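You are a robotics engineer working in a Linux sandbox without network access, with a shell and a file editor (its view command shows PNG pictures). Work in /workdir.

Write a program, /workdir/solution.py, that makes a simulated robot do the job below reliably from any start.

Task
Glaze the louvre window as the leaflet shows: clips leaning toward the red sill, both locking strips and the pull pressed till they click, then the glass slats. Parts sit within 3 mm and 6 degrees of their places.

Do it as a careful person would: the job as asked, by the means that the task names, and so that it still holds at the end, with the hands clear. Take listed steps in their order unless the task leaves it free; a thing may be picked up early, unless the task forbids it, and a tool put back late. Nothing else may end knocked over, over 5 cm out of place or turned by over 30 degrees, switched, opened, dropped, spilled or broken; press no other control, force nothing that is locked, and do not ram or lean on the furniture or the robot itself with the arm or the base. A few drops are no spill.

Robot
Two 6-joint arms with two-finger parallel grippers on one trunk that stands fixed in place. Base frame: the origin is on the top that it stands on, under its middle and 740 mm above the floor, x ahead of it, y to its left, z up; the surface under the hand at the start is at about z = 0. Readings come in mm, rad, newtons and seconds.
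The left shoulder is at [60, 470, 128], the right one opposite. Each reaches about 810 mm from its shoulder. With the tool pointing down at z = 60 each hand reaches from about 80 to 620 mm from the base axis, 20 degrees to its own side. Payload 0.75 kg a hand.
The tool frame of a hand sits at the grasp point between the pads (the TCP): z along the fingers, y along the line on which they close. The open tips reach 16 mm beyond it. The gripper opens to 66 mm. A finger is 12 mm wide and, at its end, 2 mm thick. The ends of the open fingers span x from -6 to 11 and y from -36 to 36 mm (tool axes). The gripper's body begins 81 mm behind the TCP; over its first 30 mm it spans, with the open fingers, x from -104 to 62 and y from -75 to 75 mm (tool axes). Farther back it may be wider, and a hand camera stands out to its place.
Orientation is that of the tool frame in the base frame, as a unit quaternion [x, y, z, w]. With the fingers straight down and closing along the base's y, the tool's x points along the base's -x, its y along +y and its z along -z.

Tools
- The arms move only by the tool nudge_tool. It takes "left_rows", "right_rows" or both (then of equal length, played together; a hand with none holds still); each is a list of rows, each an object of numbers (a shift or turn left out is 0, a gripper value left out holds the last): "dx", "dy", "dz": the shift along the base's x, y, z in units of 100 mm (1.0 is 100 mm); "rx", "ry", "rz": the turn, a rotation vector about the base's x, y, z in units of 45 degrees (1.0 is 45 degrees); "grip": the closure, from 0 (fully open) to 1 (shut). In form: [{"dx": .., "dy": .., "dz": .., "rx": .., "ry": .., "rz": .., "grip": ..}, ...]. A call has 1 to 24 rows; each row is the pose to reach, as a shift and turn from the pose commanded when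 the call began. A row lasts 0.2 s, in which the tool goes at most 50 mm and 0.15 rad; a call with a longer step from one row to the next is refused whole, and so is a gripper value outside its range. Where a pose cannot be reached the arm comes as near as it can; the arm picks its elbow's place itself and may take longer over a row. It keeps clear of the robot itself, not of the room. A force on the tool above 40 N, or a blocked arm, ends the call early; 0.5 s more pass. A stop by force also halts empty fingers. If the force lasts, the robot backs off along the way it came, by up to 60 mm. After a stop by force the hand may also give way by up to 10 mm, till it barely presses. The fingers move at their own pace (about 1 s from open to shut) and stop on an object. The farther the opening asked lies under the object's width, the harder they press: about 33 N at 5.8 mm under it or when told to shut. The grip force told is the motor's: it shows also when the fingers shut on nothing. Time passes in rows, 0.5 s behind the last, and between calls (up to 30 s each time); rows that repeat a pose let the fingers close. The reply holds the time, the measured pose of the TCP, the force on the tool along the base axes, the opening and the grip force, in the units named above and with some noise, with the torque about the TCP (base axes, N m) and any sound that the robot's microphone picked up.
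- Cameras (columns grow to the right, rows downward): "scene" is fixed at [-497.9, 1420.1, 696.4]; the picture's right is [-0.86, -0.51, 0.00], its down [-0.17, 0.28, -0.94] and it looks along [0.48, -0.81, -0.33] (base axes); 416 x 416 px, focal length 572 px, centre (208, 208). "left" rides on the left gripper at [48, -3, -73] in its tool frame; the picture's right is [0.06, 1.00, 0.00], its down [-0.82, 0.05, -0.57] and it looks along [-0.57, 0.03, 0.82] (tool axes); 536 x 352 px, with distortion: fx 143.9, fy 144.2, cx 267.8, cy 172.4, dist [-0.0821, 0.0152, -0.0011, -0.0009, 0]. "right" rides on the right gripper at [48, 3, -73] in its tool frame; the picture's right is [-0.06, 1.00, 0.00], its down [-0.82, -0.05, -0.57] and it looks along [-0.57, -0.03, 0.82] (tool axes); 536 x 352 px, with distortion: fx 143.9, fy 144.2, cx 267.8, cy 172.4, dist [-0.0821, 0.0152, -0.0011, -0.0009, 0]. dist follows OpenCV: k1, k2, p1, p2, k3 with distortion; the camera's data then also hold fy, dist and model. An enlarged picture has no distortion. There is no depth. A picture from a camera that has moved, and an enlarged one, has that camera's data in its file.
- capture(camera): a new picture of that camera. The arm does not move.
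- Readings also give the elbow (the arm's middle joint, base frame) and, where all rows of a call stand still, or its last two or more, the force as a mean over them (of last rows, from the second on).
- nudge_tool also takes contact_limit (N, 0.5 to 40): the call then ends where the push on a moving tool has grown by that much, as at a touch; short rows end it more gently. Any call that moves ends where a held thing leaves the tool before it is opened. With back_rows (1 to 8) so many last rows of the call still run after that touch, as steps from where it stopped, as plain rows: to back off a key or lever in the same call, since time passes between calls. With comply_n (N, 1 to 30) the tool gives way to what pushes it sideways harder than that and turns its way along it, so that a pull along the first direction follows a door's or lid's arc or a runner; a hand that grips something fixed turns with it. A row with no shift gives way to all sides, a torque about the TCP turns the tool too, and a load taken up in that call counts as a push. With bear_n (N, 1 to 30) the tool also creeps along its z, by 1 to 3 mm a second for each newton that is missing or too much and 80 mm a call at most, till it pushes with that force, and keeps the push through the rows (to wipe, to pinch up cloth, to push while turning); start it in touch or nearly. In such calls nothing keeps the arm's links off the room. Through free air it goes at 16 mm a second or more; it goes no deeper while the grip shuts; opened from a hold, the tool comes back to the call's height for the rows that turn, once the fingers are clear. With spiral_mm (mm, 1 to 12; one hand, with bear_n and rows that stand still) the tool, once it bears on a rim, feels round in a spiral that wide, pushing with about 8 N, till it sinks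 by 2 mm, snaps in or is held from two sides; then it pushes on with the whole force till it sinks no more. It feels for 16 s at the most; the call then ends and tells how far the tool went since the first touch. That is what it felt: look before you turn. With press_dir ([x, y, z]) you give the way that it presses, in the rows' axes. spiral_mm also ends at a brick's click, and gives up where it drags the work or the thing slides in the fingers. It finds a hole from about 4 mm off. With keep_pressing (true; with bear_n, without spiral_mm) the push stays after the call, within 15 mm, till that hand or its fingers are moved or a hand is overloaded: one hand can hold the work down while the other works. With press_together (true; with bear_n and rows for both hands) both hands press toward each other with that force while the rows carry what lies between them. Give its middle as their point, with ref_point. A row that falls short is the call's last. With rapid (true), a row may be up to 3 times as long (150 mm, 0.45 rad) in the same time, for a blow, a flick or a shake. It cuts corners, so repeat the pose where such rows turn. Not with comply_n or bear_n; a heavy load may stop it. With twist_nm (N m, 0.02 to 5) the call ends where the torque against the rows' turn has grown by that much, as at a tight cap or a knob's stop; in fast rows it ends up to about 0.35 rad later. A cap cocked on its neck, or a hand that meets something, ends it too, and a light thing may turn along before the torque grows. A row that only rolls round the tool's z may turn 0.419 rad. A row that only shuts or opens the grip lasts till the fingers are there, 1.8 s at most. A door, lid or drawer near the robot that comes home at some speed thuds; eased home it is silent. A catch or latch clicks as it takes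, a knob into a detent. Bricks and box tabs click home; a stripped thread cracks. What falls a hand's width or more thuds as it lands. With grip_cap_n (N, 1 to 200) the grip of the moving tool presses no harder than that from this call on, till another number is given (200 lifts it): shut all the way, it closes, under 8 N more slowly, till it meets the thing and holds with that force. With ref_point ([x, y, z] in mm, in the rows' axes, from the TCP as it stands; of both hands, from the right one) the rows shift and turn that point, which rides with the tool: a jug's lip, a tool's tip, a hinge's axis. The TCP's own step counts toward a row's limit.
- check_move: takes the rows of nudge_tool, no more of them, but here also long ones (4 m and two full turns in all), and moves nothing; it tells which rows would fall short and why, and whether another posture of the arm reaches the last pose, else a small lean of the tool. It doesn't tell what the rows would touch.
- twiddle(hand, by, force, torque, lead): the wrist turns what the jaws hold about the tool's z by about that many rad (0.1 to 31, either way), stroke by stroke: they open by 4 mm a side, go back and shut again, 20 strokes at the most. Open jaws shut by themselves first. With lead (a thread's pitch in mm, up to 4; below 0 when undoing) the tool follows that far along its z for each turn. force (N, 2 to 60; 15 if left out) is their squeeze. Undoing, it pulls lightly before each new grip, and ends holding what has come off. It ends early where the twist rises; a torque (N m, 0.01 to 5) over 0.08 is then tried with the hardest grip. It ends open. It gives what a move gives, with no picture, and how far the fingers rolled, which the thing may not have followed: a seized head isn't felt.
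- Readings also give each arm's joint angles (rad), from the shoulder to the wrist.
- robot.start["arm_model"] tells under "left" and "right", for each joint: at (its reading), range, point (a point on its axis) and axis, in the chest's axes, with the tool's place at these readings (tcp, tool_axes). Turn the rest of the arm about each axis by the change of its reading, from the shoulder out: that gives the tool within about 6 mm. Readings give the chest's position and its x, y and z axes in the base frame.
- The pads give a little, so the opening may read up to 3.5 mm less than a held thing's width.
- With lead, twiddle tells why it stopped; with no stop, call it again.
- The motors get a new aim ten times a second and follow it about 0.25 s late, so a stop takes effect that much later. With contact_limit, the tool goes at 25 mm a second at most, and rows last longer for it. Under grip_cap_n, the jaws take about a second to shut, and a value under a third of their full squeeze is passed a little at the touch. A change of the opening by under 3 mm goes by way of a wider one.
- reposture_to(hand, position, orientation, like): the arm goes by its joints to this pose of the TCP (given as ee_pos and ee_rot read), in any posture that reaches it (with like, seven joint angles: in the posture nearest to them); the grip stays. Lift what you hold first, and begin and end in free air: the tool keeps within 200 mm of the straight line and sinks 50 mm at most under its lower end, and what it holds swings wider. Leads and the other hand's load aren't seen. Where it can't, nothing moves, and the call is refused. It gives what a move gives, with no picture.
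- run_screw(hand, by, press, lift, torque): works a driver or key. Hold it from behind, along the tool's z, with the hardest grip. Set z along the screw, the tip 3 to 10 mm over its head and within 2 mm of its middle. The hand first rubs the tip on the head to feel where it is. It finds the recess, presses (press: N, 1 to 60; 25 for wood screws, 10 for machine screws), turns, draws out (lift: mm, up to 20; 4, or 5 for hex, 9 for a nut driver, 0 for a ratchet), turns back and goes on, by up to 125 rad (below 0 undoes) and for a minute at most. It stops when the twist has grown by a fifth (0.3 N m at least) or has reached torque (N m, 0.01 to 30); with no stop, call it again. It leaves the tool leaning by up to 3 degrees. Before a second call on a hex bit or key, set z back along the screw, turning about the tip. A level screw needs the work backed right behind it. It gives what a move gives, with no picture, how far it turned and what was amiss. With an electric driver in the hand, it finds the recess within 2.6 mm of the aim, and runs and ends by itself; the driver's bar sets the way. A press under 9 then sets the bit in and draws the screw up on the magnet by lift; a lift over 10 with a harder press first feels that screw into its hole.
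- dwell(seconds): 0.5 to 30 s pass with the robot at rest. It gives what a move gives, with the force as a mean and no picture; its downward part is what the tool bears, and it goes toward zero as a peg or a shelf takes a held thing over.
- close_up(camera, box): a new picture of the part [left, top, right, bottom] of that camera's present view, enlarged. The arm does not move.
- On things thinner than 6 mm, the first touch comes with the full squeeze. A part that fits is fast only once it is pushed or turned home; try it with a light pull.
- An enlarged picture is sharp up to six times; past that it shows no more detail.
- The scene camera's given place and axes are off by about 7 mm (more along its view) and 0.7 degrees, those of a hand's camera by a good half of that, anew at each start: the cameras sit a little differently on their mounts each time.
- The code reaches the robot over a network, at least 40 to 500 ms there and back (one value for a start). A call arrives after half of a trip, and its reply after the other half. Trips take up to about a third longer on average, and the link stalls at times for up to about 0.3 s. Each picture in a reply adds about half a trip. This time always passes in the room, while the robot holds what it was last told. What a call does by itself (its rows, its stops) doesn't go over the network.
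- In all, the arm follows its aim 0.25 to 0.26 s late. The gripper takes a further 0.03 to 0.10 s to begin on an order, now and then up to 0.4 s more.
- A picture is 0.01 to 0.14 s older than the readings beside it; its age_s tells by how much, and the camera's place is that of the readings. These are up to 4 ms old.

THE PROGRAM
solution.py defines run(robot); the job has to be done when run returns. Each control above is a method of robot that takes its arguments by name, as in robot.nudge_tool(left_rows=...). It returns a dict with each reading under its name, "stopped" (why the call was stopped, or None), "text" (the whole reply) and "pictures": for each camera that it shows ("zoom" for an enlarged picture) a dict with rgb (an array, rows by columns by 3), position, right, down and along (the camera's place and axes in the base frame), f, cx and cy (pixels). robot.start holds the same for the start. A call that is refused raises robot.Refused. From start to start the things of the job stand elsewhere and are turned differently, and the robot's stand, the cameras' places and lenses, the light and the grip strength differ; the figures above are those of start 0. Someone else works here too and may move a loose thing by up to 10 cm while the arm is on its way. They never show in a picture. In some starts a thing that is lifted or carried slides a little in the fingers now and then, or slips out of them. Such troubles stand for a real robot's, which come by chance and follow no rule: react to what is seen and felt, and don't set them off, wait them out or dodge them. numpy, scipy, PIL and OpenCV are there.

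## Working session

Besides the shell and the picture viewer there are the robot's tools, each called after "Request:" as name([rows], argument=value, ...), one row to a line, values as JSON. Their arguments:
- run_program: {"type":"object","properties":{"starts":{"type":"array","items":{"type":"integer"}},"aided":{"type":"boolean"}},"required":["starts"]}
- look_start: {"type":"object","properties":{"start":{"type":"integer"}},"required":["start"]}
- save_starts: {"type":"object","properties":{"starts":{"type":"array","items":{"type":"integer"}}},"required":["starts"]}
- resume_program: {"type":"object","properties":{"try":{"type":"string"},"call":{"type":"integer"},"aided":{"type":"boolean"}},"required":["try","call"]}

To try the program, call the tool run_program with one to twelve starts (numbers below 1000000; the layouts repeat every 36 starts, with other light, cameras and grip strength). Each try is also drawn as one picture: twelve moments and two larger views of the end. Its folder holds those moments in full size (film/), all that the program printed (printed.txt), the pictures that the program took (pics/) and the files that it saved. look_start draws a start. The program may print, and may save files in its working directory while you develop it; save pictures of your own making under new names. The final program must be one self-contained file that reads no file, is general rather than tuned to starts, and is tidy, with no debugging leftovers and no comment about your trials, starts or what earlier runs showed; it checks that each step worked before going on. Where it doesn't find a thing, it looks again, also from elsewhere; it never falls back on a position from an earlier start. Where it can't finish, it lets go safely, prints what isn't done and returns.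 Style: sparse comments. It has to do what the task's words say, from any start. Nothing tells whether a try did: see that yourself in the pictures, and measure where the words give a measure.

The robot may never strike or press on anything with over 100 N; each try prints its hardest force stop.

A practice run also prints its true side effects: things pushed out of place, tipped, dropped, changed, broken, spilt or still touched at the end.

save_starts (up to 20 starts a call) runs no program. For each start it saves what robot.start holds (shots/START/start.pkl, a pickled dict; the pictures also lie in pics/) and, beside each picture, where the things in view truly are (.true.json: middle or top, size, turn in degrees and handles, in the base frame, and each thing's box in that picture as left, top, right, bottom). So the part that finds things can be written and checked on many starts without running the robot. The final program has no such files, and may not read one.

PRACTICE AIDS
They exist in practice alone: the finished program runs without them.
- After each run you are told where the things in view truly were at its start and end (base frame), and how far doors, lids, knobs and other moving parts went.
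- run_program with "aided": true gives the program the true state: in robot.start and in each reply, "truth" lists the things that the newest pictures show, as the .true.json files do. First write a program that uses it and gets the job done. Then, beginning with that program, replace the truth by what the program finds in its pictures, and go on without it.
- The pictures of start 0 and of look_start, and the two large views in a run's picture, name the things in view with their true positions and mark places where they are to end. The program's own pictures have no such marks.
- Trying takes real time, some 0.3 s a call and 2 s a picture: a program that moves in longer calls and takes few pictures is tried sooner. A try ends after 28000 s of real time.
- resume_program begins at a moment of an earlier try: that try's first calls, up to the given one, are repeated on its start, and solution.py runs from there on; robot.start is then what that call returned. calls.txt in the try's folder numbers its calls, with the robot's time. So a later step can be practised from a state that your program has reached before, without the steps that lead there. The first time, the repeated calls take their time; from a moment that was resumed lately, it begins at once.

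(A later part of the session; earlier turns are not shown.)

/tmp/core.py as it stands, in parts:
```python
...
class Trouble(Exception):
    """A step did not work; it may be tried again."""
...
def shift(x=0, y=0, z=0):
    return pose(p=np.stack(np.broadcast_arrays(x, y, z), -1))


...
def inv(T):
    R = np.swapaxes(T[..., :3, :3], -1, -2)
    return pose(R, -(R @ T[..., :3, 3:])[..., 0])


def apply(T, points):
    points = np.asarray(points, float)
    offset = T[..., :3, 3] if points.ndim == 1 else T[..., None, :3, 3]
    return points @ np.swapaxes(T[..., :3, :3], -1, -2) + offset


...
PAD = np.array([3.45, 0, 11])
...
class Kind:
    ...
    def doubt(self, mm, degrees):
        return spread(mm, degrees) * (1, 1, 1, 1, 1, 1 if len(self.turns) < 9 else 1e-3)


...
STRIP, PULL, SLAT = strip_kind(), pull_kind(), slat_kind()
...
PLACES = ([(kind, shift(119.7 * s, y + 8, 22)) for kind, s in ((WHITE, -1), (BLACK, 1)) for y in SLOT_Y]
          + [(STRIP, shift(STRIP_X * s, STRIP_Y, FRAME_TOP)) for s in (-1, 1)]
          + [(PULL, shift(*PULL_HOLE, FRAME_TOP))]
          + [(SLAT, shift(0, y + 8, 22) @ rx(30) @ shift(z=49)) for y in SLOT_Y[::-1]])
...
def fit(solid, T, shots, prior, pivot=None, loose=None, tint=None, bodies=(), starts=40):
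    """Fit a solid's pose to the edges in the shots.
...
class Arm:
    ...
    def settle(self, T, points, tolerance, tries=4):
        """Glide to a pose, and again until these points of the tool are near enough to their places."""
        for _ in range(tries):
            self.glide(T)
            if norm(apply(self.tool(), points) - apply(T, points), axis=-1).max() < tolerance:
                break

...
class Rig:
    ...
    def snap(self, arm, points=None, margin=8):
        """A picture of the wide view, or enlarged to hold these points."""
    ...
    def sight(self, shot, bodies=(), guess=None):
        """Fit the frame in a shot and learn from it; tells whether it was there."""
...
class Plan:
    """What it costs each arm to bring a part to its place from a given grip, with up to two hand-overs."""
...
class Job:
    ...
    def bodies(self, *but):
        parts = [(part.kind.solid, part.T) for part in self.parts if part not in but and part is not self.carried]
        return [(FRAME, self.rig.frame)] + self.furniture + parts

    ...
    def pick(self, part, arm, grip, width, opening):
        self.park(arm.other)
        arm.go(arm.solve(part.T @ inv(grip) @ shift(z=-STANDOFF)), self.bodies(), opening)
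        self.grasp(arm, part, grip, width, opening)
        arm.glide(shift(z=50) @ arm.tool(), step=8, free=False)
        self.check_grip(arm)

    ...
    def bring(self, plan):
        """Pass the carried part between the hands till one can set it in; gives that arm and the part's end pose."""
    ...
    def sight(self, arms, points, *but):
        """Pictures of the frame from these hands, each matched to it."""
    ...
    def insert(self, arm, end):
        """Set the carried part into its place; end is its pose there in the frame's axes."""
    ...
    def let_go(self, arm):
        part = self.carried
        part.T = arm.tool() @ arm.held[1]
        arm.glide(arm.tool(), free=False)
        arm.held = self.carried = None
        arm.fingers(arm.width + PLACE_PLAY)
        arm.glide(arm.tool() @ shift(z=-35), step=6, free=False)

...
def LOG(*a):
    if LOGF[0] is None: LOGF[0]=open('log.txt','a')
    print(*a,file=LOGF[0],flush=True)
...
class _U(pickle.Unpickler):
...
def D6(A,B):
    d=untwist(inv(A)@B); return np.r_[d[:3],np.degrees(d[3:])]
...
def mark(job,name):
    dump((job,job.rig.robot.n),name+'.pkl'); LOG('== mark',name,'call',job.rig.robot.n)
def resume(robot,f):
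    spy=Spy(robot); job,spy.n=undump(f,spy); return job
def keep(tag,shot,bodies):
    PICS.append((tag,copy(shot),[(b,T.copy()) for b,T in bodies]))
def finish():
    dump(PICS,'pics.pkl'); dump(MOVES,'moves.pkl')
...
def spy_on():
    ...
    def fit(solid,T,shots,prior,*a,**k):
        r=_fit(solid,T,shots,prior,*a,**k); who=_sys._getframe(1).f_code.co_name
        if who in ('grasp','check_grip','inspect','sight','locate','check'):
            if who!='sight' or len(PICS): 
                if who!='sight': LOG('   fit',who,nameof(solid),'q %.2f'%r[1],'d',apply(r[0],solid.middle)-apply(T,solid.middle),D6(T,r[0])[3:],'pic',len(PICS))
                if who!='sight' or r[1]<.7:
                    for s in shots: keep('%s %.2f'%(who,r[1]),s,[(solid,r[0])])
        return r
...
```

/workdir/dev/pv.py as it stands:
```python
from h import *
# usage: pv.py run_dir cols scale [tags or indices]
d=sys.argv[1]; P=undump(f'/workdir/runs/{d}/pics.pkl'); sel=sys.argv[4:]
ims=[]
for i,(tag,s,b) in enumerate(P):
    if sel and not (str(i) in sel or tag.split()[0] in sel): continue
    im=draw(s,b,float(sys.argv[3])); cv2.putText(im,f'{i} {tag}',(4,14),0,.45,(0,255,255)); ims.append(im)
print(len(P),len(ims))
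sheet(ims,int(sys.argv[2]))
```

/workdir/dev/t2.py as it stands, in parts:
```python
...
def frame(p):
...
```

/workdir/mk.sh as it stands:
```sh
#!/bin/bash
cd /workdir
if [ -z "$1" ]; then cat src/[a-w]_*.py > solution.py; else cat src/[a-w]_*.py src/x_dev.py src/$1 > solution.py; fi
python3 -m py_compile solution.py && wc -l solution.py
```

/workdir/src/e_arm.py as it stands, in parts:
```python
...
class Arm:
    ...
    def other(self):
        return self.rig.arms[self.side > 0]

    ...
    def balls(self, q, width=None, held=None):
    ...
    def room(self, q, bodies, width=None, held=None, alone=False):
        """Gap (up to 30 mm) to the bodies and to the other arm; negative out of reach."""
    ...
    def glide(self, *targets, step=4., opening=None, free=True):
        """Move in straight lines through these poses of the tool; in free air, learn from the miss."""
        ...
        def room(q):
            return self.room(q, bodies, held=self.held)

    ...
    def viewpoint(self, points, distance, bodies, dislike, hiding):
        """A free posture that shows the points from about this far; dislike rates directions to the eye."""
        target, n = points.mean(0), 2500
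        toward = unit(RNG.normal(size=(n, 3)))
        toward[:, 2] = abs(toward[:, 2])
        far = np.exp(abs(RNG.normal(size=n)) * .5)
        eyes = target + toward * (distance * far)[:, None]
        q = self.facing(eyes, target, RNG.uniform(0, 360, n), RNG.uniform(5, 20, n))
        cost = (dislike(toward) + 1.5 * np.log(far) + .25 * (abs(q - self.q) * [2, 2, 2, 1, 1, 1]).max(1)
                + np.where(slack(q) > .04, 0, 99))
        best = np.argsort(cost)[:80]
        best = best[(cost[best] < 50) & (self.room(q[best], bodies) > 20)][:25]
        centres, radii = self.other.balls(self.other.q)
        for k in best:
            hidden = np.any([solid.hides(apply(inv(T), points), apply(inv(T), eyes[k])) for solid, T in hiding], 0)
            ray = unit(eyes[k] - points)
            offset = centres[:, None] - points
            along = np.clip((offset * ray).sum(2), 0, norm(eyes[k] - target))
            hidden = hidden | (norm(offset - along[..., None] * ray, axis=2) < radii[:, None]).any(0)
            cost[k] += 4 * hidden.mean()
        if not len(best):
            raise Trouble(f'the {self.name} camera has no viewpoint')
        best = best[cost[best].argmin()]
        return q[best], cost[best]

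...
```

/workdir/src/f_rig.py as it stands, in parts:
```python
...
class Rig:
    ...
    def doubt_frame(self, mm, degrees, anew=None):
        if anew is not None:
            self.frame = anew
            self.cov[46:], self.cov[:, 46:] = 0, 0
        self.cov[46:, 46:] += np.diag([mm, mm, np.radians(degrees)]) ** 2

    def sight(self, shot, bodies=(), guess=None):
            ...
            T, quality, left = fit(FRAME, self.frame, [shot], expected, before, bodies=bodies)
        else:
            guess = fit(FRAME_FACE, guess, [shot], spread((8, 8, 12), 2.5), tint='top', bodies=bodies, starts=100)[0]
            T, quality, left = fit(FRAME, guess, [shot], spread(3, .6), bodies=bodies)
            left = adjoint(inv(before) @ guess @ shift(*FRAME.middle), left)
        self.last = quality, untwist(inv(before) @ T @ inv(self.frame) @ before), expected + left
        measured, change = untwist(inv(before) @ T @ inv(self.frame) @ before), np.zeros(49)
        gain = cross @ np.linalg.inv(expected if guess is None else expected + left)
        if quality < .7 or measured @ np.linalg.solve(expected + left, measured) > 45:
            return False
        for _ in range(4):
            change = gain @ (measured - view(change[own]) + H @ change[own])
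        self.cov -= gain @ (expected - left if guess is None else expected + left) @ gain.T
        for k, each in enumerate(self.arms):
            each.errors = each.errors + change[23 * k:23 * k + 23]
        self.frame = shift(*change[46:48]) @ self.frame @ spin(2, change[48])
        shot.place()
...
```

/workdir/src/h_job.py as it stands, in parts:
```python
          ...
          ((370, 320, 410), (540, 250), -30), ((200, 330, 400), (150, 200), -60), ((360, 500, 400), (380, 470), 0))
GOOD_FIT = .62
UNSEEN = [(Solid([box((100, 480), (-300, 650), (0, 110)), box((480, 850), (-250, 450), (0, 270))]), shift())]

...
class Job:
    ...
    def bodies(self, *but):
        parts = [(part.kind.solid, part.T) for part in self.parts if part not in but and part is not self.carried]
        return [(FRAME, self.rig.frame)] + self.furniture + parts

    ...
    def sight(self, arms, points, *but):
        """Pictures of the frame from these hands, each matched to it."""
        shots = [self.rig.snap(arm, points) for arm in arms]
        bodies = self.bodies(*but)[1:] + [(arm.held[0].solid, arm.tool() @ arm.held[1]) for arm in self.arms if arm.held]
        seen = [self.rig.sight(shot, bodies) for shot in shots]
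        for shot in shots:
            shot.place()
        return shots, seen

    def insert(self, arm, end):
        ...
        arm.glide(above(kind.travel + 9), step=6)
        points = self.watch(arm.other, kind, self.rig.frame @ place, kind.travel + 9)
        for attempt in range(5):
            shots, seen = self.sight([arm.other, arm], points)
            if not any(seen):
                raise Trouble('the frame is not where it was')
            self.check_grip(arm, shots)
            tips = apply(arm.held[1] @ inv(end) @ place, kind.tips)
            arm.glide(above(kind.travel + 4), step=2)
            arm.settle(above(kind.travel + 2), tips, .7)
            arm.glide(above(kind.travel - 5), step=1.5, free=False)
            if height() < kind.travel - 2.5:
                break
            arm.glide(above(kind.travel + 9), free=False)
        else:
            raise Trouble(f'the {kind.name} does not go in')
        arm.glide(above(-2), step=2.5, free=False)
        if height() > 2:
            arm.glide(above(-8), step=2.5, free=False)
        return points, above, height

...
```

View /workdir/v/a.png

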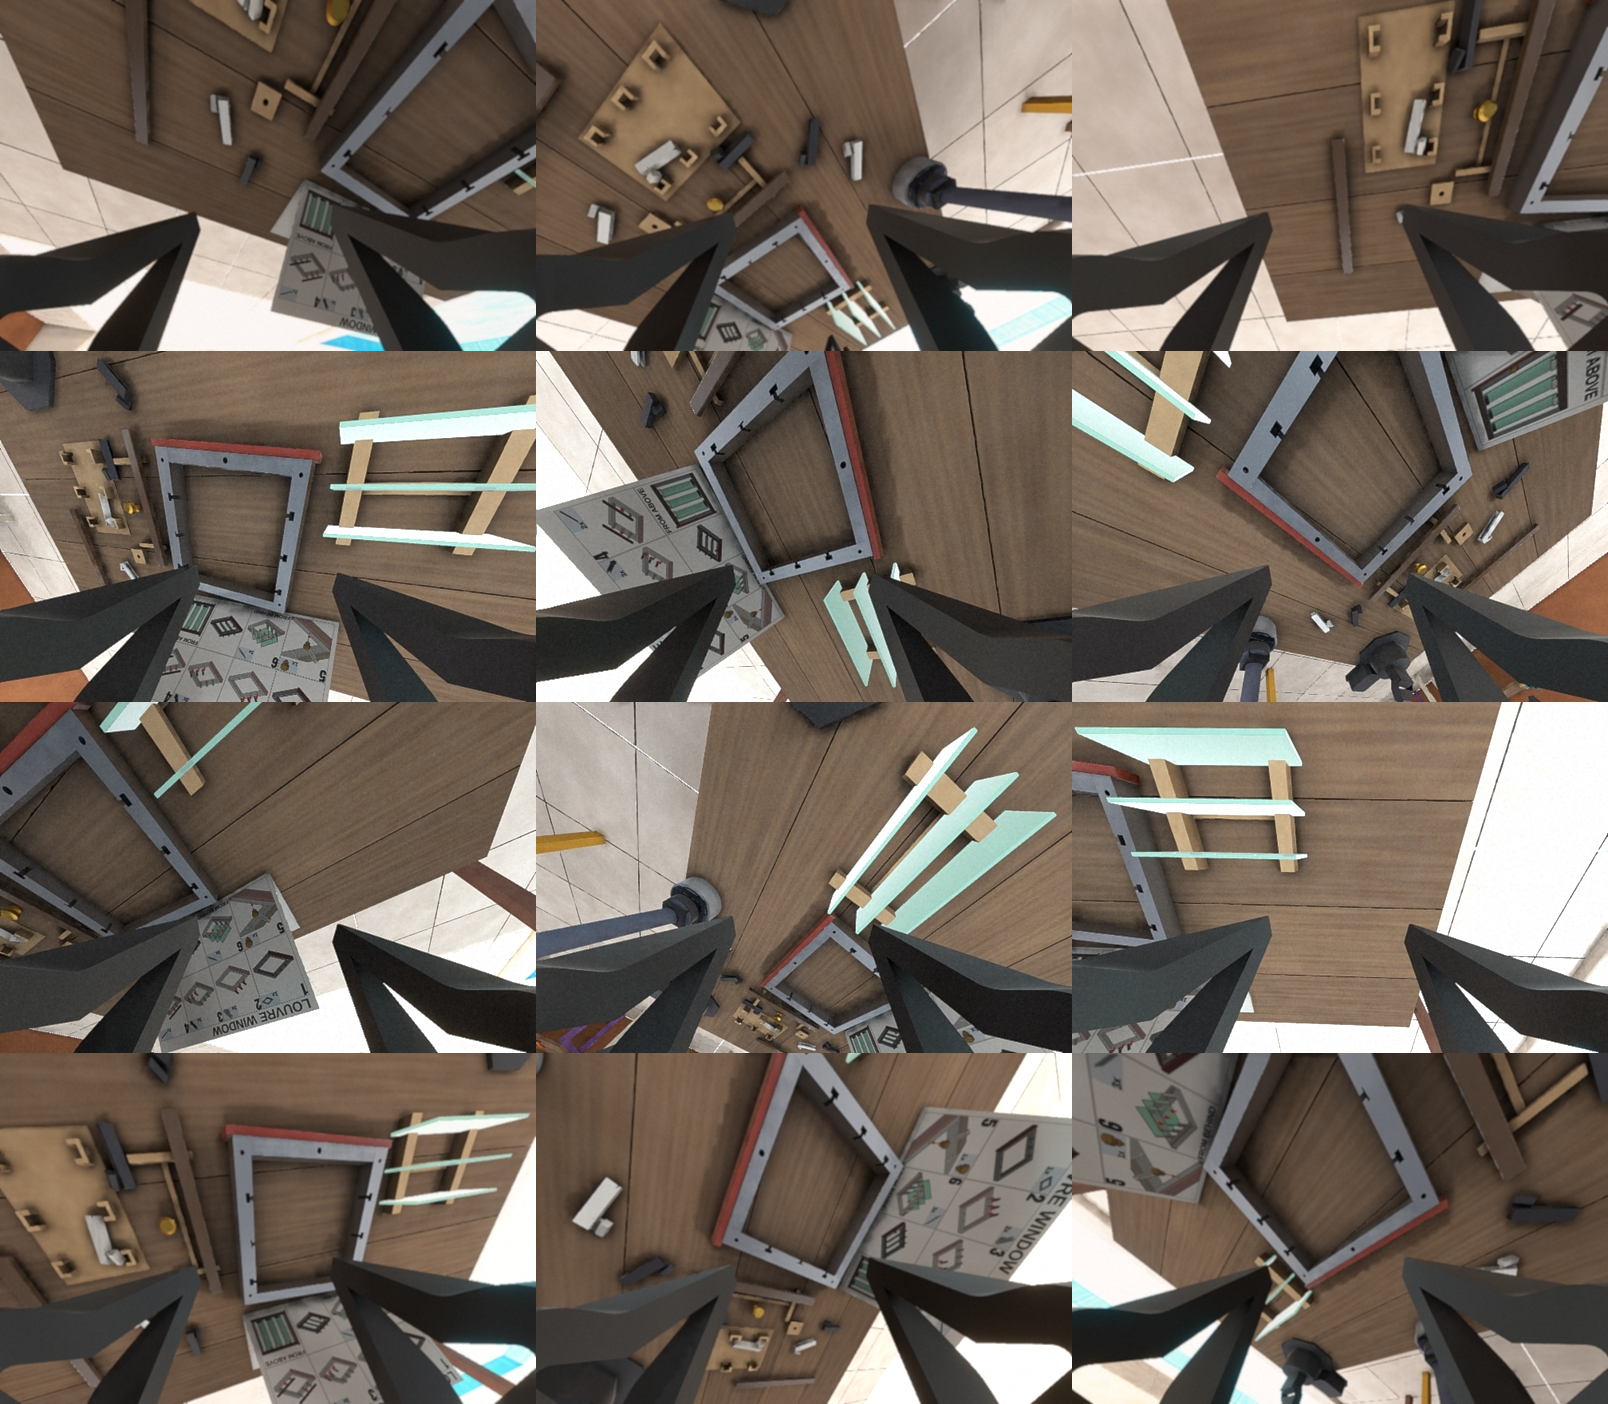

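```bash
cd /workdir; python3 - <<'E'
import re
s=open('src/e_arm.py').read()
old=s[s.index("        best = np.argsort(cost)[:80]"):s.index("        centres, radii = self.other.balls(self.other.q)\n        for k in best")]
new='''        order, best = np.argsort(cost)[:min(720, (cost < 50).sum())], []
        for first in range(0, len(order), 60):
            if len(best) < 20:
                k = order[first:first + 60]
                best += list(k[self.room(q[k], bodies) > 20])
        best = np.array(best[:25], int)
'''
s=s.replace(old,new)
open('src/e_arm.py','w').write(s)
E
cat > src/x_e4.py <<'E'
def run(robot):
    spy_on()
    try: main(robot)
    finally: finish()
def do(job,k):
    rig=job.rig; kind,place=PLACES[k]
    best=(np.inf,)
    for part in job.parts:
        if part.kind is kind and part.place is None:
            plan=Plan(kind,rig.frame@place,job.bodies(part)); r=plan.first(job.arms,part.T,job.bodies(part))
            if r[0]<best[0]: best=(*r,part,plan)
    if len(best)==1: LOG('no plan',k); return
    cost,arm,grip,width,opening,part,plan=best; LOG('plan',k,cost,apply(inv(grip),PAD),inv(grip)[:3,2])
    job.pick(part,arm,grip,width,opening)
    mark(job,'held%d'%k)
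    arm,end=job.bring(plan)
    points,above,height=job.insert(arm,inv(plan.goal@inv(place))@end); LOG('height',height())
    if kind in (STRIP,PULL):
        mark(job,'in%d'%k)
        for d in (-12,-16,-20):
            arm.glide(above(d),step=2,free=False); LOG('height',height())
    job.let_go(arm); part.place=k
    (shot,),_=job.sight([arm.other],points,part)
    T,q,_=fit(kind.solid,rig.frame@place,[shot],kind.doubt(2,2),bodies=job.bodies(part)); part.T=T
    LOG('END',k,q,D6(rig.frame@place,T)); keep('end',shot,[(kind.solid,T)])
    mark(job,'done%d'%k)
def main(robot):
    job=resume(robot,'/workdir/runs/018_start0/done7.pkl')
    keep('x',job.rig.snap(job.arms[0]),[])
    for k in (8,9,10,11): do(job,k)
E
./mk.sh x_e4.py; grep -n "mark done7" runs/018_start0/log.txt
```

```text
1545 solution.py
300:== mark done7 call 398
```

Request:
resume_program(try="018_start0", call=398)

```text
start 0: the program crashed; ended at 707 s after 16 calls; force stops 0; side effects: louvre pull is still touched; picture: runs/019_start0/film.png
truly, at the start (base frame, mm): louvre window frame middle [398.0, 3.0, 20.0], turned -96.0 degrees; slat clip middle [101.0, -136.0, 11.0], turned 156.0 degrees; slat clip middle [365.0, -355.0, 16.0], turned -100.0 degrees; slat clip middle [540.0, -361.0, 11.0], turned 109.0 degrees; slat clip middle [153.0, -221.0, 11.0], turned -42.0 degrees; slat clip middle [263.0, -300.0, 13.0], turned -90.0 degrees; slat clip middle [610.0, -281.0, 11.0], turned 90.0 degrees; glass slat middle [255.0, 315.0, 51.0], turned -90.0 degrees; glass slat middle [315.0, 315.0, 51.0], turned -90.0 degrees; glass slat middle [375.0, 315.0, 51.0], turned -90.0 degrees; locking strip middle [355.0, -208.0, 16.0], turned -90.0 degrees; locking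 strip middle [503.0, -496.0, 10.0], turned -92.0 degrees; brass pull middle [355.0, -257.0, 18.0], turned 30.0 degrees; leaflet middle [671.0, 47.0, 133.0], turned -90.0 degrees
truly, at the end (base frame, mm): louvre window frame middle [400.0, 1.0, 20.0], turned -96.0 degrees; slat clip middle [348.0, 126.0, 52.0], turned -96.0 degrees; slat clip middle [365.0, -355.0, 16.0], turned -100.0 degrees; slat clip middle [423.0, 118.0, 52.0], turned -96.0 degrees; slat clip middle [324.0, -111.0, 52.0], turned -96.0 degrees; slat clip middle [473.0, -126.0, 52.0], turned -96.0 degrees; slat clip middle [399.0, -118.0, 52.0], turned -96.0 degrees; glass slat middle [255.0, 315.0, 51.0], turned -90.0 degrees; glass slat middle [315.0, 315.0, 51.0], turned -90.0 degrees; glass slat middle [375.0, 315.0, 51.0], turned -90.0 degrees; locking strip middle [420.0, 134.0, 42.0], turned 84.0 degrees; locking strip middle [393.0, -133.0, 42.0], turned 84.0 degrees; brass pull middle [277.0, 14.0, 66.0], turned 69.0 degrees; leaflet middle [671.0, 47.0, 133.0], turned -90.0 degrees
Traceback (most recent call last):
  File "solution.py", line 1518, in run
    try: main(robot)
         ~~~~^^^^^^^
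  File "solution.py", line 1545, in main
    for k in (8,9,10,11): do(job,k)
                          ~~^^^^^^^
  File "solution.py", line 1532, in do
    points,above,height=job.insert(arm,inv(plan.goal@inv(place))@end); LOG('height',height())
                        ~~~~~~~~~~^^^^^^^^^^^^^^^^^^^^^^^^^^^^^^^^^^^
  File "solution.py", line 1512, in g
    return f(s,*a,**k)
  File "solution.py", line 1405, in insert
    raise Trouble('the frame is not where it was')
<run_path>.Trouble: the frame is not where it was
```

```bash
cd /workdir; cut -c1-200 runs/019_start0/log.txt; cd dev; OMP_NUM_THREADS=1 python3 pv.py 019_start0 3 1
```

```text
plan 8 4.930380657631325e-34 [ 0.   0.  17.5] [-0.  0. -1.]
> pick #399 t678 cpu3 ('pull', [355.0, -257.0, 9.0]) right
   fit grasp pull q 0.95 d [-1.37  0.73  0.47] [-0.16 -0.28  0.  ] pic 1
   #404 r grasp w39.0 z40.7 miss [-0.8  0.3 -2.3] [ 0.2  0.1 -0.3] F [3. 1. 2.]
   #405 r settle w39.0 z38.9 miss [-0.1 -0.6 -0.1] [ 0.2  0.1 -0.1] F [1. 2. 3.]
   #406 r grasp w39.0 z27.5 miss [0.7 0.1 0.6] [ 0.2  0.1 -0.1] F [1. 1. 4.]
   #408 r pick w24.3 z76.3 miss [0.3 0.1 0.5] [-0.1 -0.2  0. ] F [-0. -0. -7.]
   fit check_grip pull q 0.94 d [-0.04 -0.23  0.27] [ 0.42 -0.12 -0.02] pic 2
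== mark held8 call 409
> insert #409 t697 cpu3 right
   #411 r insert w24.3 z75.7 miss [ 1.2 -0.7  1.6] [-0.3 -0.3  0.1] F [-0.  3.  4.]
   sight left False 0.66 [ 0.83 -0.36  0.04 -0.06  0.21 -0.01]
   sight right False 0.35 [ 0.2   0.71  0.07 -0.04  0.01  0.  ]
!!  the frame is not where it was
5 5
```

View /workdir/v/a.png

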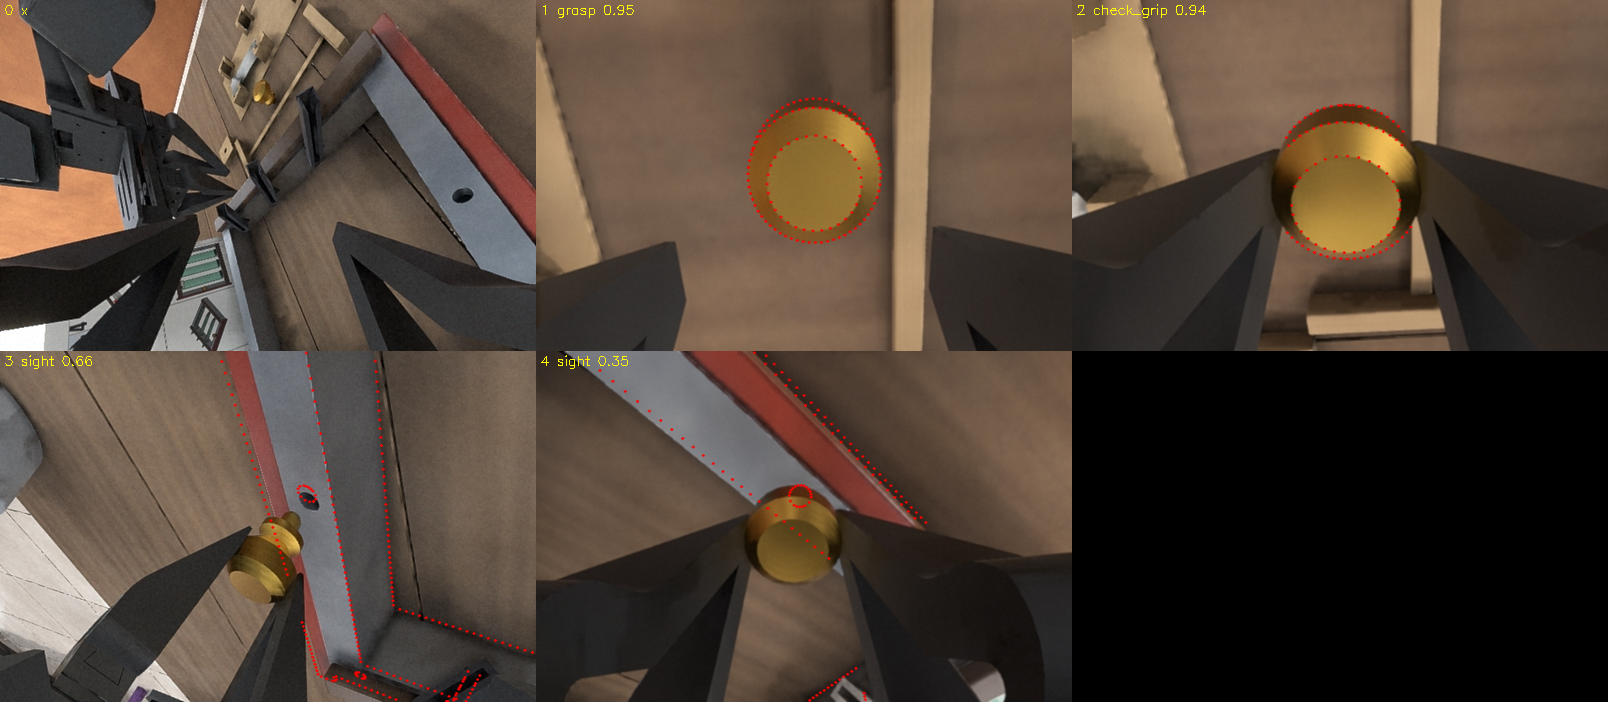

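```bash
cd /workdir; python3 - <<'E'
s=open('src/h_job.py').read()
s=s.replace('''        seen = [self.rig.sight(shot, bodies) for shot in shots]
''','''        for doubt in (.7, 3):
            self.rig.doubt_frame(doubt, doubt / 3)
            seen = [self.rig.sight(shot, bodies) for shot in shots]
            if seen[0]:
                break
''')
old=s[s.index("            arm.glide(above(kind.travel + 4), step=2)"):s.index("        else:\n            raise Trouble(f'the {kind.name} does not go in')")]
new='''            arm.glide(above(kind.travel + 4), step=2)
            arm.settle(above(kind.travel + 2), tips, .8, 3)
            rim = kind.travel - (8 if kind is SLAT else 0)
            arm.glide(OFF @ above(rim - 5), step=1.5, free=False)
            if height() > rim - 2.5:
                turns = np.arange(1, 21) * .7
                arm.glide(*[OFF @ shift(r * np.cos(a), r * np.sin(a)) @ above(rim - 5)
                            for a, r in zip(turns, np.linspace(1.5, 4, 20))], OFF @ above(rim - 5), step=9, free=False)
            if height() < rim - 2.5:
                break
            arm.glide(above(kind.travel + 9), free=False)
'''
s=s.replace(old,new).replace("GOOD_FIT = .62","GOOD_FIT = .62\nOFF = shift(0, 0, 0)")
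s=s.replace("[(part.kind.solid, part.T) for part in self.parts if part not in but and part is not self.carried]","[(part.kind.solid, part.T if part.place is None else self.rig.frame @ PLACES[part.place][1])\n                 for part in self.parts if part not in but and part is not self.carried]")
open('src/h_job.py','w').write(s)
s=open('src/f_rig.py').read()
s=s.replace("quality < .7 or","quality < .62 or")
open('src/f_rig.py','w').write(s)
s=open('src/x_e4.py').read()
s=s.replace("    for k in (8,9,10,11): do(job,k)","""    global OFF
    OFF=shift(2.2,1.5,0); do(job,8); OFF=shift()
    for k in (9,10,11): do(job,k)""")
open('src/x_e4.py','w').write(s)
E
./mk.sh x_e4.py
```

```text
1558 solution.py
```

Request:
resume_program(try="018_start0", call=398)

```text
start 0: the program ran to its end; ended at 908 s after 119 calls; force stops 0; side effects: none; picture: runs/020_start0/film.png
truly, at the start (base frame, mm): louvre window frame middle [398.0, 3.0, 20.0], turned -96.0 degrees; slat clip middle [101.0, -136.0, 11.0], turned 156.0 degrees; slat clip middle [365.0, -355.0, 16.0], turned -100.0 degrees; slat clip middle [540.0, -361.0, 11.0], turned 109.0 degrees; slat clip middle [153.0, -221.0, 11.0], turned -42.0 degrees; slat clip middle [263.0, -300.0, 13.0], turned -90.0 degrees; slat clip middle [610.0, -281.0, 11.0], turned 90.0 degrees; glass slat middle [255.0, 315.0, 51.0], turned -90.0 degrees; glass slat middle [315.0, 315.0, 51.0], turned -90.0 degrees; glass slat middle [375.0, 315.0, 51.0], turned -90.0 degrees; locking strip middle [355.0, -208.0, 16.0], turned -90.0 degrees; locking strip middle [503.0, -496.0, 10.0], turned -92.0 degrees; brass pull middle [355.0, -257.0, 18.0], turned 30.0 degrees; leaflet middle [671.0, 47.0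, 133.0], turned -90.0 degrees
truly, at the end (base frame, mm): louvre window frame middle [407.0, -4.0, 20.0], turned -96.0 degrees; slat clip middle [354.0, 122.0, 53.0], turned -97.0 degrees; slat clip middle [365.0, -355.0, 16.0], turned -100.0 degrees; slat clip middle [429.0, 114.0, 52.0], turned -97.0 degrees; slat clip middle [330.0, -117.0, 53.0], turned -95.0 degrees; slat clip middle [480.0, -130.0, 52.0], turned -96.0 degrees; slat clip middle [405.0, -124.0, 53.0], turned -95.0 degrees; glass slat middle [481.0, -7.0, 51.0], turned 86.0 degrees; glass slat middle [401.0, 2.0, 77.0], turned -80.0 degrees; glass slat middle [327.0, 10.0, 77.0], turned -80.0 degrees; locking strip middle [426.0, 129.0, 42.0], turned 84.0 degrees; locking strip middle [399.0, -138.0, 42.0], turned 84.0 degrees; brass pull middle [284.0, 8.0, 49.0], turned 9.0 degrees; leaflet middle [671.0, 47.0, 133.0], turned -90.0 degrees
```

```bash
cd /workdir; cut -c1-170 runs/020_start0/log.txt; cd dev; OMP_NUM_THREADS=1 python3 pv.py 020_start0 4 .75
```

```text
plan 8 4.930380657631325e-34 [ 0.   0.  17.5] [-0.  0. -1.]
> pick #399 t678 cpu2 ('pull', [355.0, -257.0, 9.0]) right
   fit grasp pull q 0.96 d [-1.22  0.76  0.68] [-0.01 -0.31  0.  ] pic 1
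   #404 r grasp w39.0 z40.4 miss [-0.6  0.  -2.8] [-0.1  0.2  0.2] F [4. 1. 3.]
   #405 r settle w39.0 z38.8 miss [-1.2 -0.1 -0.4] [0.  0.3 0.1] F [-0. -0.  4.]
   #406 r settle w39.0 z38.9 miss [-0.8 -0.3 -0.3] [ 0.   0.2 -0.1] F [-2. -2. -2.]
   #407 r grasp w39.0 z28.6 miss [-0.3  0.3  1.4] [-0.3 -0.2 -0.1] F [1. 1. 4.]
   #409 r pick w24.3 z78.5 miss [ 1.7 -0.4  0.6] [ 0.2 -0.2 -0. ] F [-0. -0. -6.]
   fit check_grip pull q 0.94 d [-0.38 -0.34  0.04] [ 1.03 -0.2  -0.05] pic 2
== mark held8 call 410
> insert #410 t698 cpu2 right
   #412 r insert w24.3 z76.5 miss [1.3 0.2 0.4] [-0.5 -0.3  0.2] F [1. 2. 4.]
   sight left False 0.60 [-1.81  0.12  0.62  0.01  0.14  0.01]
   sight right True 0.98 [ 0.36  1.12  0.26 -0.6   0.2   0.19]
   sight left True 0.67 [-2.6  -1.71 -0.05  0.04  0.23  0.05]
   sight right True 0.99 [-0.42 -0.64 -0.59 -0.14  0.09  0.01]
   fit check_grip pull q 0.79 d [-0.06 -0.08  0.94] [ 0.78 -0.41  0.02] pic 5
   #416 r insert w24.3 z69.0 miss [ 0.7 -0.4 -1.2] [0.1 0.1 0.2] F [0. 3. 3.]
   #417 r settle w24.3 z68.7 miss [ 0.1 -0.1  0.6] [ 0.1 -0.1 -0. ] F [ 6. 12.  1.]
   #418 r insert w24.3 z60.2 miss [-1.  -0.4 -0.9] [ 0.2 -0.1  0. ] F [0. 2. 3.]
   #419 r insert w24.3 z58.8 miss [0.8 0.3 3.7] [-0.4 -0.1 -0. ] F [ 8. 15.  3.]
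height 1.686117483083077
== mark in8 call 419
   #420 nudge_tool | None | heard: snap
   #420 r do w24.3 z57.7 miss [ 0.6  0.3 12.5] [-0.7 -0.1  0. ] F [-4. -8. 13.]
height 0.5473287473209147
   #421 r do w24.3 z57.7 miss [ 0.6  0.4 16.5] [-0.8 -0.2  0.2] F [-0. -5. 19.]
height 0.4991670289538668
   #422 r do w24.3 z57.5 miss [ 0.7  0.5 20.4] [-1.3 -0.2  0. ] F [-1. -2. 23.]
height 0.39011541084906654
   #423 r let_go w24.3 z57.7 miss [ 0.1 -0.1  0.2] [-0. -0.  0.] F [5. 8. 2.]
   #425 r let_go w32.3 z90.4 miss [ 0.2  0.4 -2.3] [0.4 0.  0.1] F [-0. -1. -5.]
   sight left False 0.58 [-0.5  -0.26  0.54 -0.04  0.12  0.08]
   sight left True 0.66 [ 0.82  2.14  0.95 -0.06  0.15  0.08]
END 8 0.9338235294117647 [ 2.5   1.88  2.24 -0.    0.24  0.  ]
== mark done8 call 426
plan 9 2.023921259957659e-30 [ 0.  0. 27.] [-0.  0. -1.]
> pick #426 t726 cpu3 ('slat', [255.0, 315.0, 51.0]) left
   fit grasp slat q 0.99 d [-3.58  2.24  2.56] [-1.38 -0.08  0.17] pic 10
   #430 l grasp w18.2 z94.4 miss [-0.7  0.8 -2.1] [0.3 0.5 0.2] F [2. 1. 4.]
   #431 l settle w18.2 z92.4 miss [-1.4 -1.1 -0.1] [ 0.3 -0.2 -0. ] F [ 3. -2.  2.]
   #432 l settle w18.2 z92.5 miss [ 0.   0.5 -0. ] [-0.1  0.2 -0.2] F [-2.  1. -2.]
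   #433 l grasp w18.2 z80.1 miss [ 0.3 -0.6 -0.5] [ 0.   0.  -0.1] F [-0. -2.  5.]
   #435 l pick w4.5 z130.0 miss [ 0.2 -2.7  0.9] [ 0.3 -0.3  0.2] F [-1. -1. -9.]
   fit check_grip slat q 0.89 d [-0.98 -1.46 -0.1 ] [0.76 3.15 0.02] pic 11
== mark held9 call 436
> insert #436 t744 cpu3 left
   #440 l insert w4.5 z152.1 miss [-1.2  0.4 -1.2] [-0.2 -0.   0. ] F [-2.  2.  0.]
   sight right True 0.84 [-0.51  1.14 -0.49 -0.25  0.27 -0.17]
   sight left True 0.93 [-0.52  0.63 -0.47  0.05 -0.11  0.05]
   fit check_grip slat q 0.83 d [-0.4  -2.49  0.21] [-0.2  -3.5   0.44] pic 12
   #444 l insert w4.5 z149.9 miss [0.9 0.6 1. ] [ 0.   0.3 -0.2] F [-9. 16. -7.]
   #445 l settle w4.5 z147.7 miss [0.  0.  0.5] [-0.1  0.2 -0.1] F [-9. 16. -6.]
   #446 l settle w4.5 z147.5 miss [ 0.4 -0.2  0.3] [-0.1  0.1 -0.2] F [-3.  6. -1.]
   #447 l settle w4.5 z147.8 miss [0.8 0.1 0.7] [ 0.2 -0.2  0.1] F [  7. -10.   0.]
   #448 l insert w4.5 z132.8 miss [-0.2  0.6 -1.4] [-0.4 -0.1 -0.3] F [-3.  2. -0.]
   #449 l insert w4.5 z87.6 miss [0.6 0.  2.8] [ 0.1  0.  -0. ] F [-11.  16.  -3.]
height 0.10380134814446507
   #450 l let_go w4.5 z87.6 miss [-0.1  0.1  0. ] [-0.  -0.1  0. ] F [-8. 11. -6.]
   #452 l let_go w12.5 z112.3 miss [-1.4  0.3 -6. ] [-0.7 -0.3 -0.2] F [  8. -14.  -2.]
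   sight right True 0.78 [-0.04  0.33  0.05  0.    0.1  -0.06]
END 9 0.8176795580110497 [ 0.93  2.02 -3.3  -1.5  -4.68  2.25]
== mark done9 call 453
plan 10 8.137593275420499e-30 [ 0.  0. 27.] [-0.  0. -1.]
> pick #453 t781 cpu4 ('slat', [315.0, 315.0, 51.0]) left
   fit grasp slat q 0.74 d [ 0.58 -0.27 -1.22] [0.36 1.81 0.5 ] pic 15
   #458 l grasp w17.4 z90.8 miss [-1. -0. -2.] [0.3 0.4 0.3] F [-0. -1.  4.]
   #459 l settle w17.4 z89.0 miss [-0.4  0.3  0.2] [ 0.2 -0.1 -0.2] F [ 0. -2.  4.]
   #460 l grasp w17.4 z76.1 miss [ 0.1  0.2 -0.7] [-0.1 -0.1 -0. ] F [ 2. -0.  5.]
   #462 l pick w4.5 z125.8 miss [ 1.4 -1.1  0.5] [-0.   0.  -0.1] F [ 1.  0. -9.]
   fit check_grip slat q 0.85 d [-3.71 -0.39  2.23] [ 1.    0.87 -0.37] pic 16
== mark held10 call 463
> insert #463 t801 cpu4 left
   #465 l insert w4.5 z150.0 miss [-0.3  1.2 -1.2] [0.1 0.4 0.1] F [-2.  3. -0.]
   sight right True 0.79 [ 0.54  1.18  0.3  -0.07  0.06 -0.26]
   sight left True 0.82 [ 0.82 -0.85  0.22  0.    0.19  0.38]
   fit check_grip slat q 0.81 d [ 0.48  0.58 -0.98] [ 0.01 -2.42  0.08] pic 17
   #469 l insert w4.5 z142.3 miss [-1.4 -2.2 -5.6] [0.2 0.3 0.3] F [  6. -18.  -2.]
   #470 l settle w4.5 z142.6 miss [ 0.1  0.1 -3.6] [0.3 0.4 0.3] F [  3. -11.  -5.]
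   #471 l settle w4.5 z146.7 miss [-0.2  0.5  0.6] [-0.1 -0.1 -0. ] F [  8. -16.  -1.]
   #472 l settle w4.5 z149.2 miss [ 0.3 -0.2  3. ] [-0.2 -0.3 -0.2] F [-6. 13. -6.]
   #473 l insert w4.5 z139.7 miss [-2.8 -2.2  6.5] [-0.7 -0.8 -0.1] F [-0. -1.  5.]
   #474 l insert w4.5 z137.1 miss [-2.8 -1.1  4. ] [-0.3 -0.6 -0.2] F [-6. 14. -5.]
   #475 l insert w4.5 z151.3 miss [-0.7 -0.9 -0.9] [ 0.2 -0.1 -0.4] F [ 1. -1. -8.]
   sight right True 0.80 [-0.64  0.59  0.25  0.01  0.05 -0.05]
   sight left True 0.82 [-0.11 -0.1  -0.02  0.    0.09  0.13]
   fit check_grip slat q 0.84 d [-0.81 -1.84  1.79] [-0.45  3.35  0.14] pic 19
   #478 l insert w4.5 z148.0 miss [0.5 0.2 1.7] [-0.3 -0.3 -0.5] F [-6. 14. -5.]
   #479 l settle w4.5 z146.5 miss [-1.1 -0.2  1.9] [ 0.2 -0.2  0.1] F [-6. 12. -4.]
   #480 l settle w4.5 z142.8 miss [-0.7  0.5 -1.8] [0.2 0.3 0.2] F [-4.  8. -2.]
   #481 l settle w4.5 z144.0 miss [ 0.3 -0.5 -0.6] [-0.2  0.1 -0.3] F [  5. -14.  -3.]
   #482 l insert w4.5 z135.1 miss [-4.4 -2.3  3.5] [-0.3 -0.4  0.3] F [-2. -2.  5.]
   #483 l insert w4.5 z133.2 miss [-1.5 -0.1  1.6] [ 0.1 -0.2  0.1] F [-6. 15. -5.]
   #485 l insert w4.5 z97.5 miss [-6.9 -6.9 15.2] [-0.9 -1.1  0.3] F [-11.  12.   8.]
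   #486 l insert w4.5 z96.7 miss [-9.  -7.6 19.7] [-1.5 -1.4  0.4] F [-9.  8. 15.]
height 13.214330292857603
   #487 l let_go w4.5 z97.1 miss [-0.4 -0.2  0.3] [ 0.1  0.  -0.1] F [-4.  8. -5.]
   #489 l let_go w12.5 z134.3 miss [-0.3 -0.9  5.9] [-0.1 -0.3 -0.5] F [ 2. -4. -4.]
   sight right False 0.62 [ 1.86 -0.23 -0.32 -0.05  0.19 -0.06]
   sight right True 0.68 [ 1.13  2.23 -1.66 -0.03  0.14  0.04]
END 10 0.14492753623188406 [ 1.66 -0.34  0.98  0.28  0.18 -1.99]
== mark done10 call 490
plan 11 5.965760595733903e-32 [ 0.  0. 27.] [-0.  0. -1.]
> pick #490 t853 cpu5 ('slat', [375.0, 315.0, 51.0]) left
   fit grasp slat q 0.87 d [-5.64  2.18  3.3 ] [-0.28 -0.36  0.36] pic 24
   #494 l grasp w17.4 z98.2 miss [1.1 0.2 0.9] [-0.  -0.1  0.3] F [1. 0. 5.]
   #495 l settle w17.4 z93.3 miss [-0.5  0.5  0. ] [ 0.  -0.   0.3] F [1. 0. 4.]
   #496 l grasp w17.4 z81.6 miss [-0.4  1.1  0.3] [ 0.   0.4 -0.2] F [ 1. -0.  4.]
   #498 l pick w4.5 z133.5 miss [ 0.5 -0.5  3.1] [-0.4 -0.1  0.1] F [ 1. -1. -9.]
   fit check_grip slat q 0.90 d [-0.92 -0.89  1.51] [0.04 2.05 0.21] pic 25
== mark held11 call 499
> insert #499 t869 cpu5 left
   #501 l insert w4.5 z152.5 miss [-1.1 -0.1  0. ] [-0.1 -0.1  0.1] F [-1. -3.  1.]
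   sight right False 0.55 [ 0.72  0.58 -0.74 -0.2  -0.19 -0.35]
   sight left True 0.76 [ 2.05 -0.43 -0.12 -0.08 -0.13  0.17]
   sight right False 0.57 [ 8.56 -2.93 -5.13 -1.08 -0.48 -1.24]
   sight left True 0.77 [ 0.28  0.25 -0.22 -0.01 -0.04 -0.01]
   fit check_grip slat q 0.89 d [ 1.42 -2.23  0.05] [-1.79 -1.81  0.17] pic 28
   #505 l insert w4.5 z149.5 miss [-1.1  0.3  1. ] [ 0.1  0.2 -0.1] F [  3. -15.  -2.]
   #506 l settle w4.5 z146.2 miss [-1.2  0.  -0.6] [ 0.1 -0.2  0.1] F [-0. -3.  3.]
   #507 l settle w4.5 z147.5 miss [ 0.6 -0.6  0.7] [-0.1  0.1 -0.1] F [-4. 13. -5.]
   #508 l settle w4.5 z146.9 miss [-0.1 -0.1  0.1] [ 0.1  0.2 -0.1] F [  3. -15.  -2.]
   #509 l insert w4.5 z137.8 miss [-2.8 -2.   4.1] [-0.2 -0.5  0.2] F [-1. -3.  6.]
   #510 l insert w4.5 z135.6 miss [-0.4 -0.   1.8] [-0.1 -0.1  0. ] F [-3. 14. -3.]
   #512 l insert w4.5 z101.6 miss [-9.9 -6.9 17.2] [-1.  -2.   0.4] F [-11.  12.  15.]
   #513 l insert w4.6 z101.2 miss [ -9.3 -10.   22. ] [-1.3 -2.2  0.2] F [-13.  15.  14.]
height 15.363767835010222
   #514 l let_go w4.6 z101.6 miss [-0.1 -0.3  0.3] [-0.1 -0.   0.1] F [ 1. -3. -2.]
   #516 l let_go w12.6 z139.2 miss [ 0.9 -1.5  6.8] [-0.4 -0.6 -0.3] F [ 3. -7. -2.]
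   sight right False 0.30 [ 2.69 -0.07 -1.19 -0.28  0.1  -0.24]
   sight right False 0.31 [ 4.06  1.07 -3.21 -0.59 -0.17 -0.71]
END 11 0.22058823529411764 [-0.34 -0.02  0.76 -1.02  0.88 -1.08]
== mark done11 call 517
33 33
```

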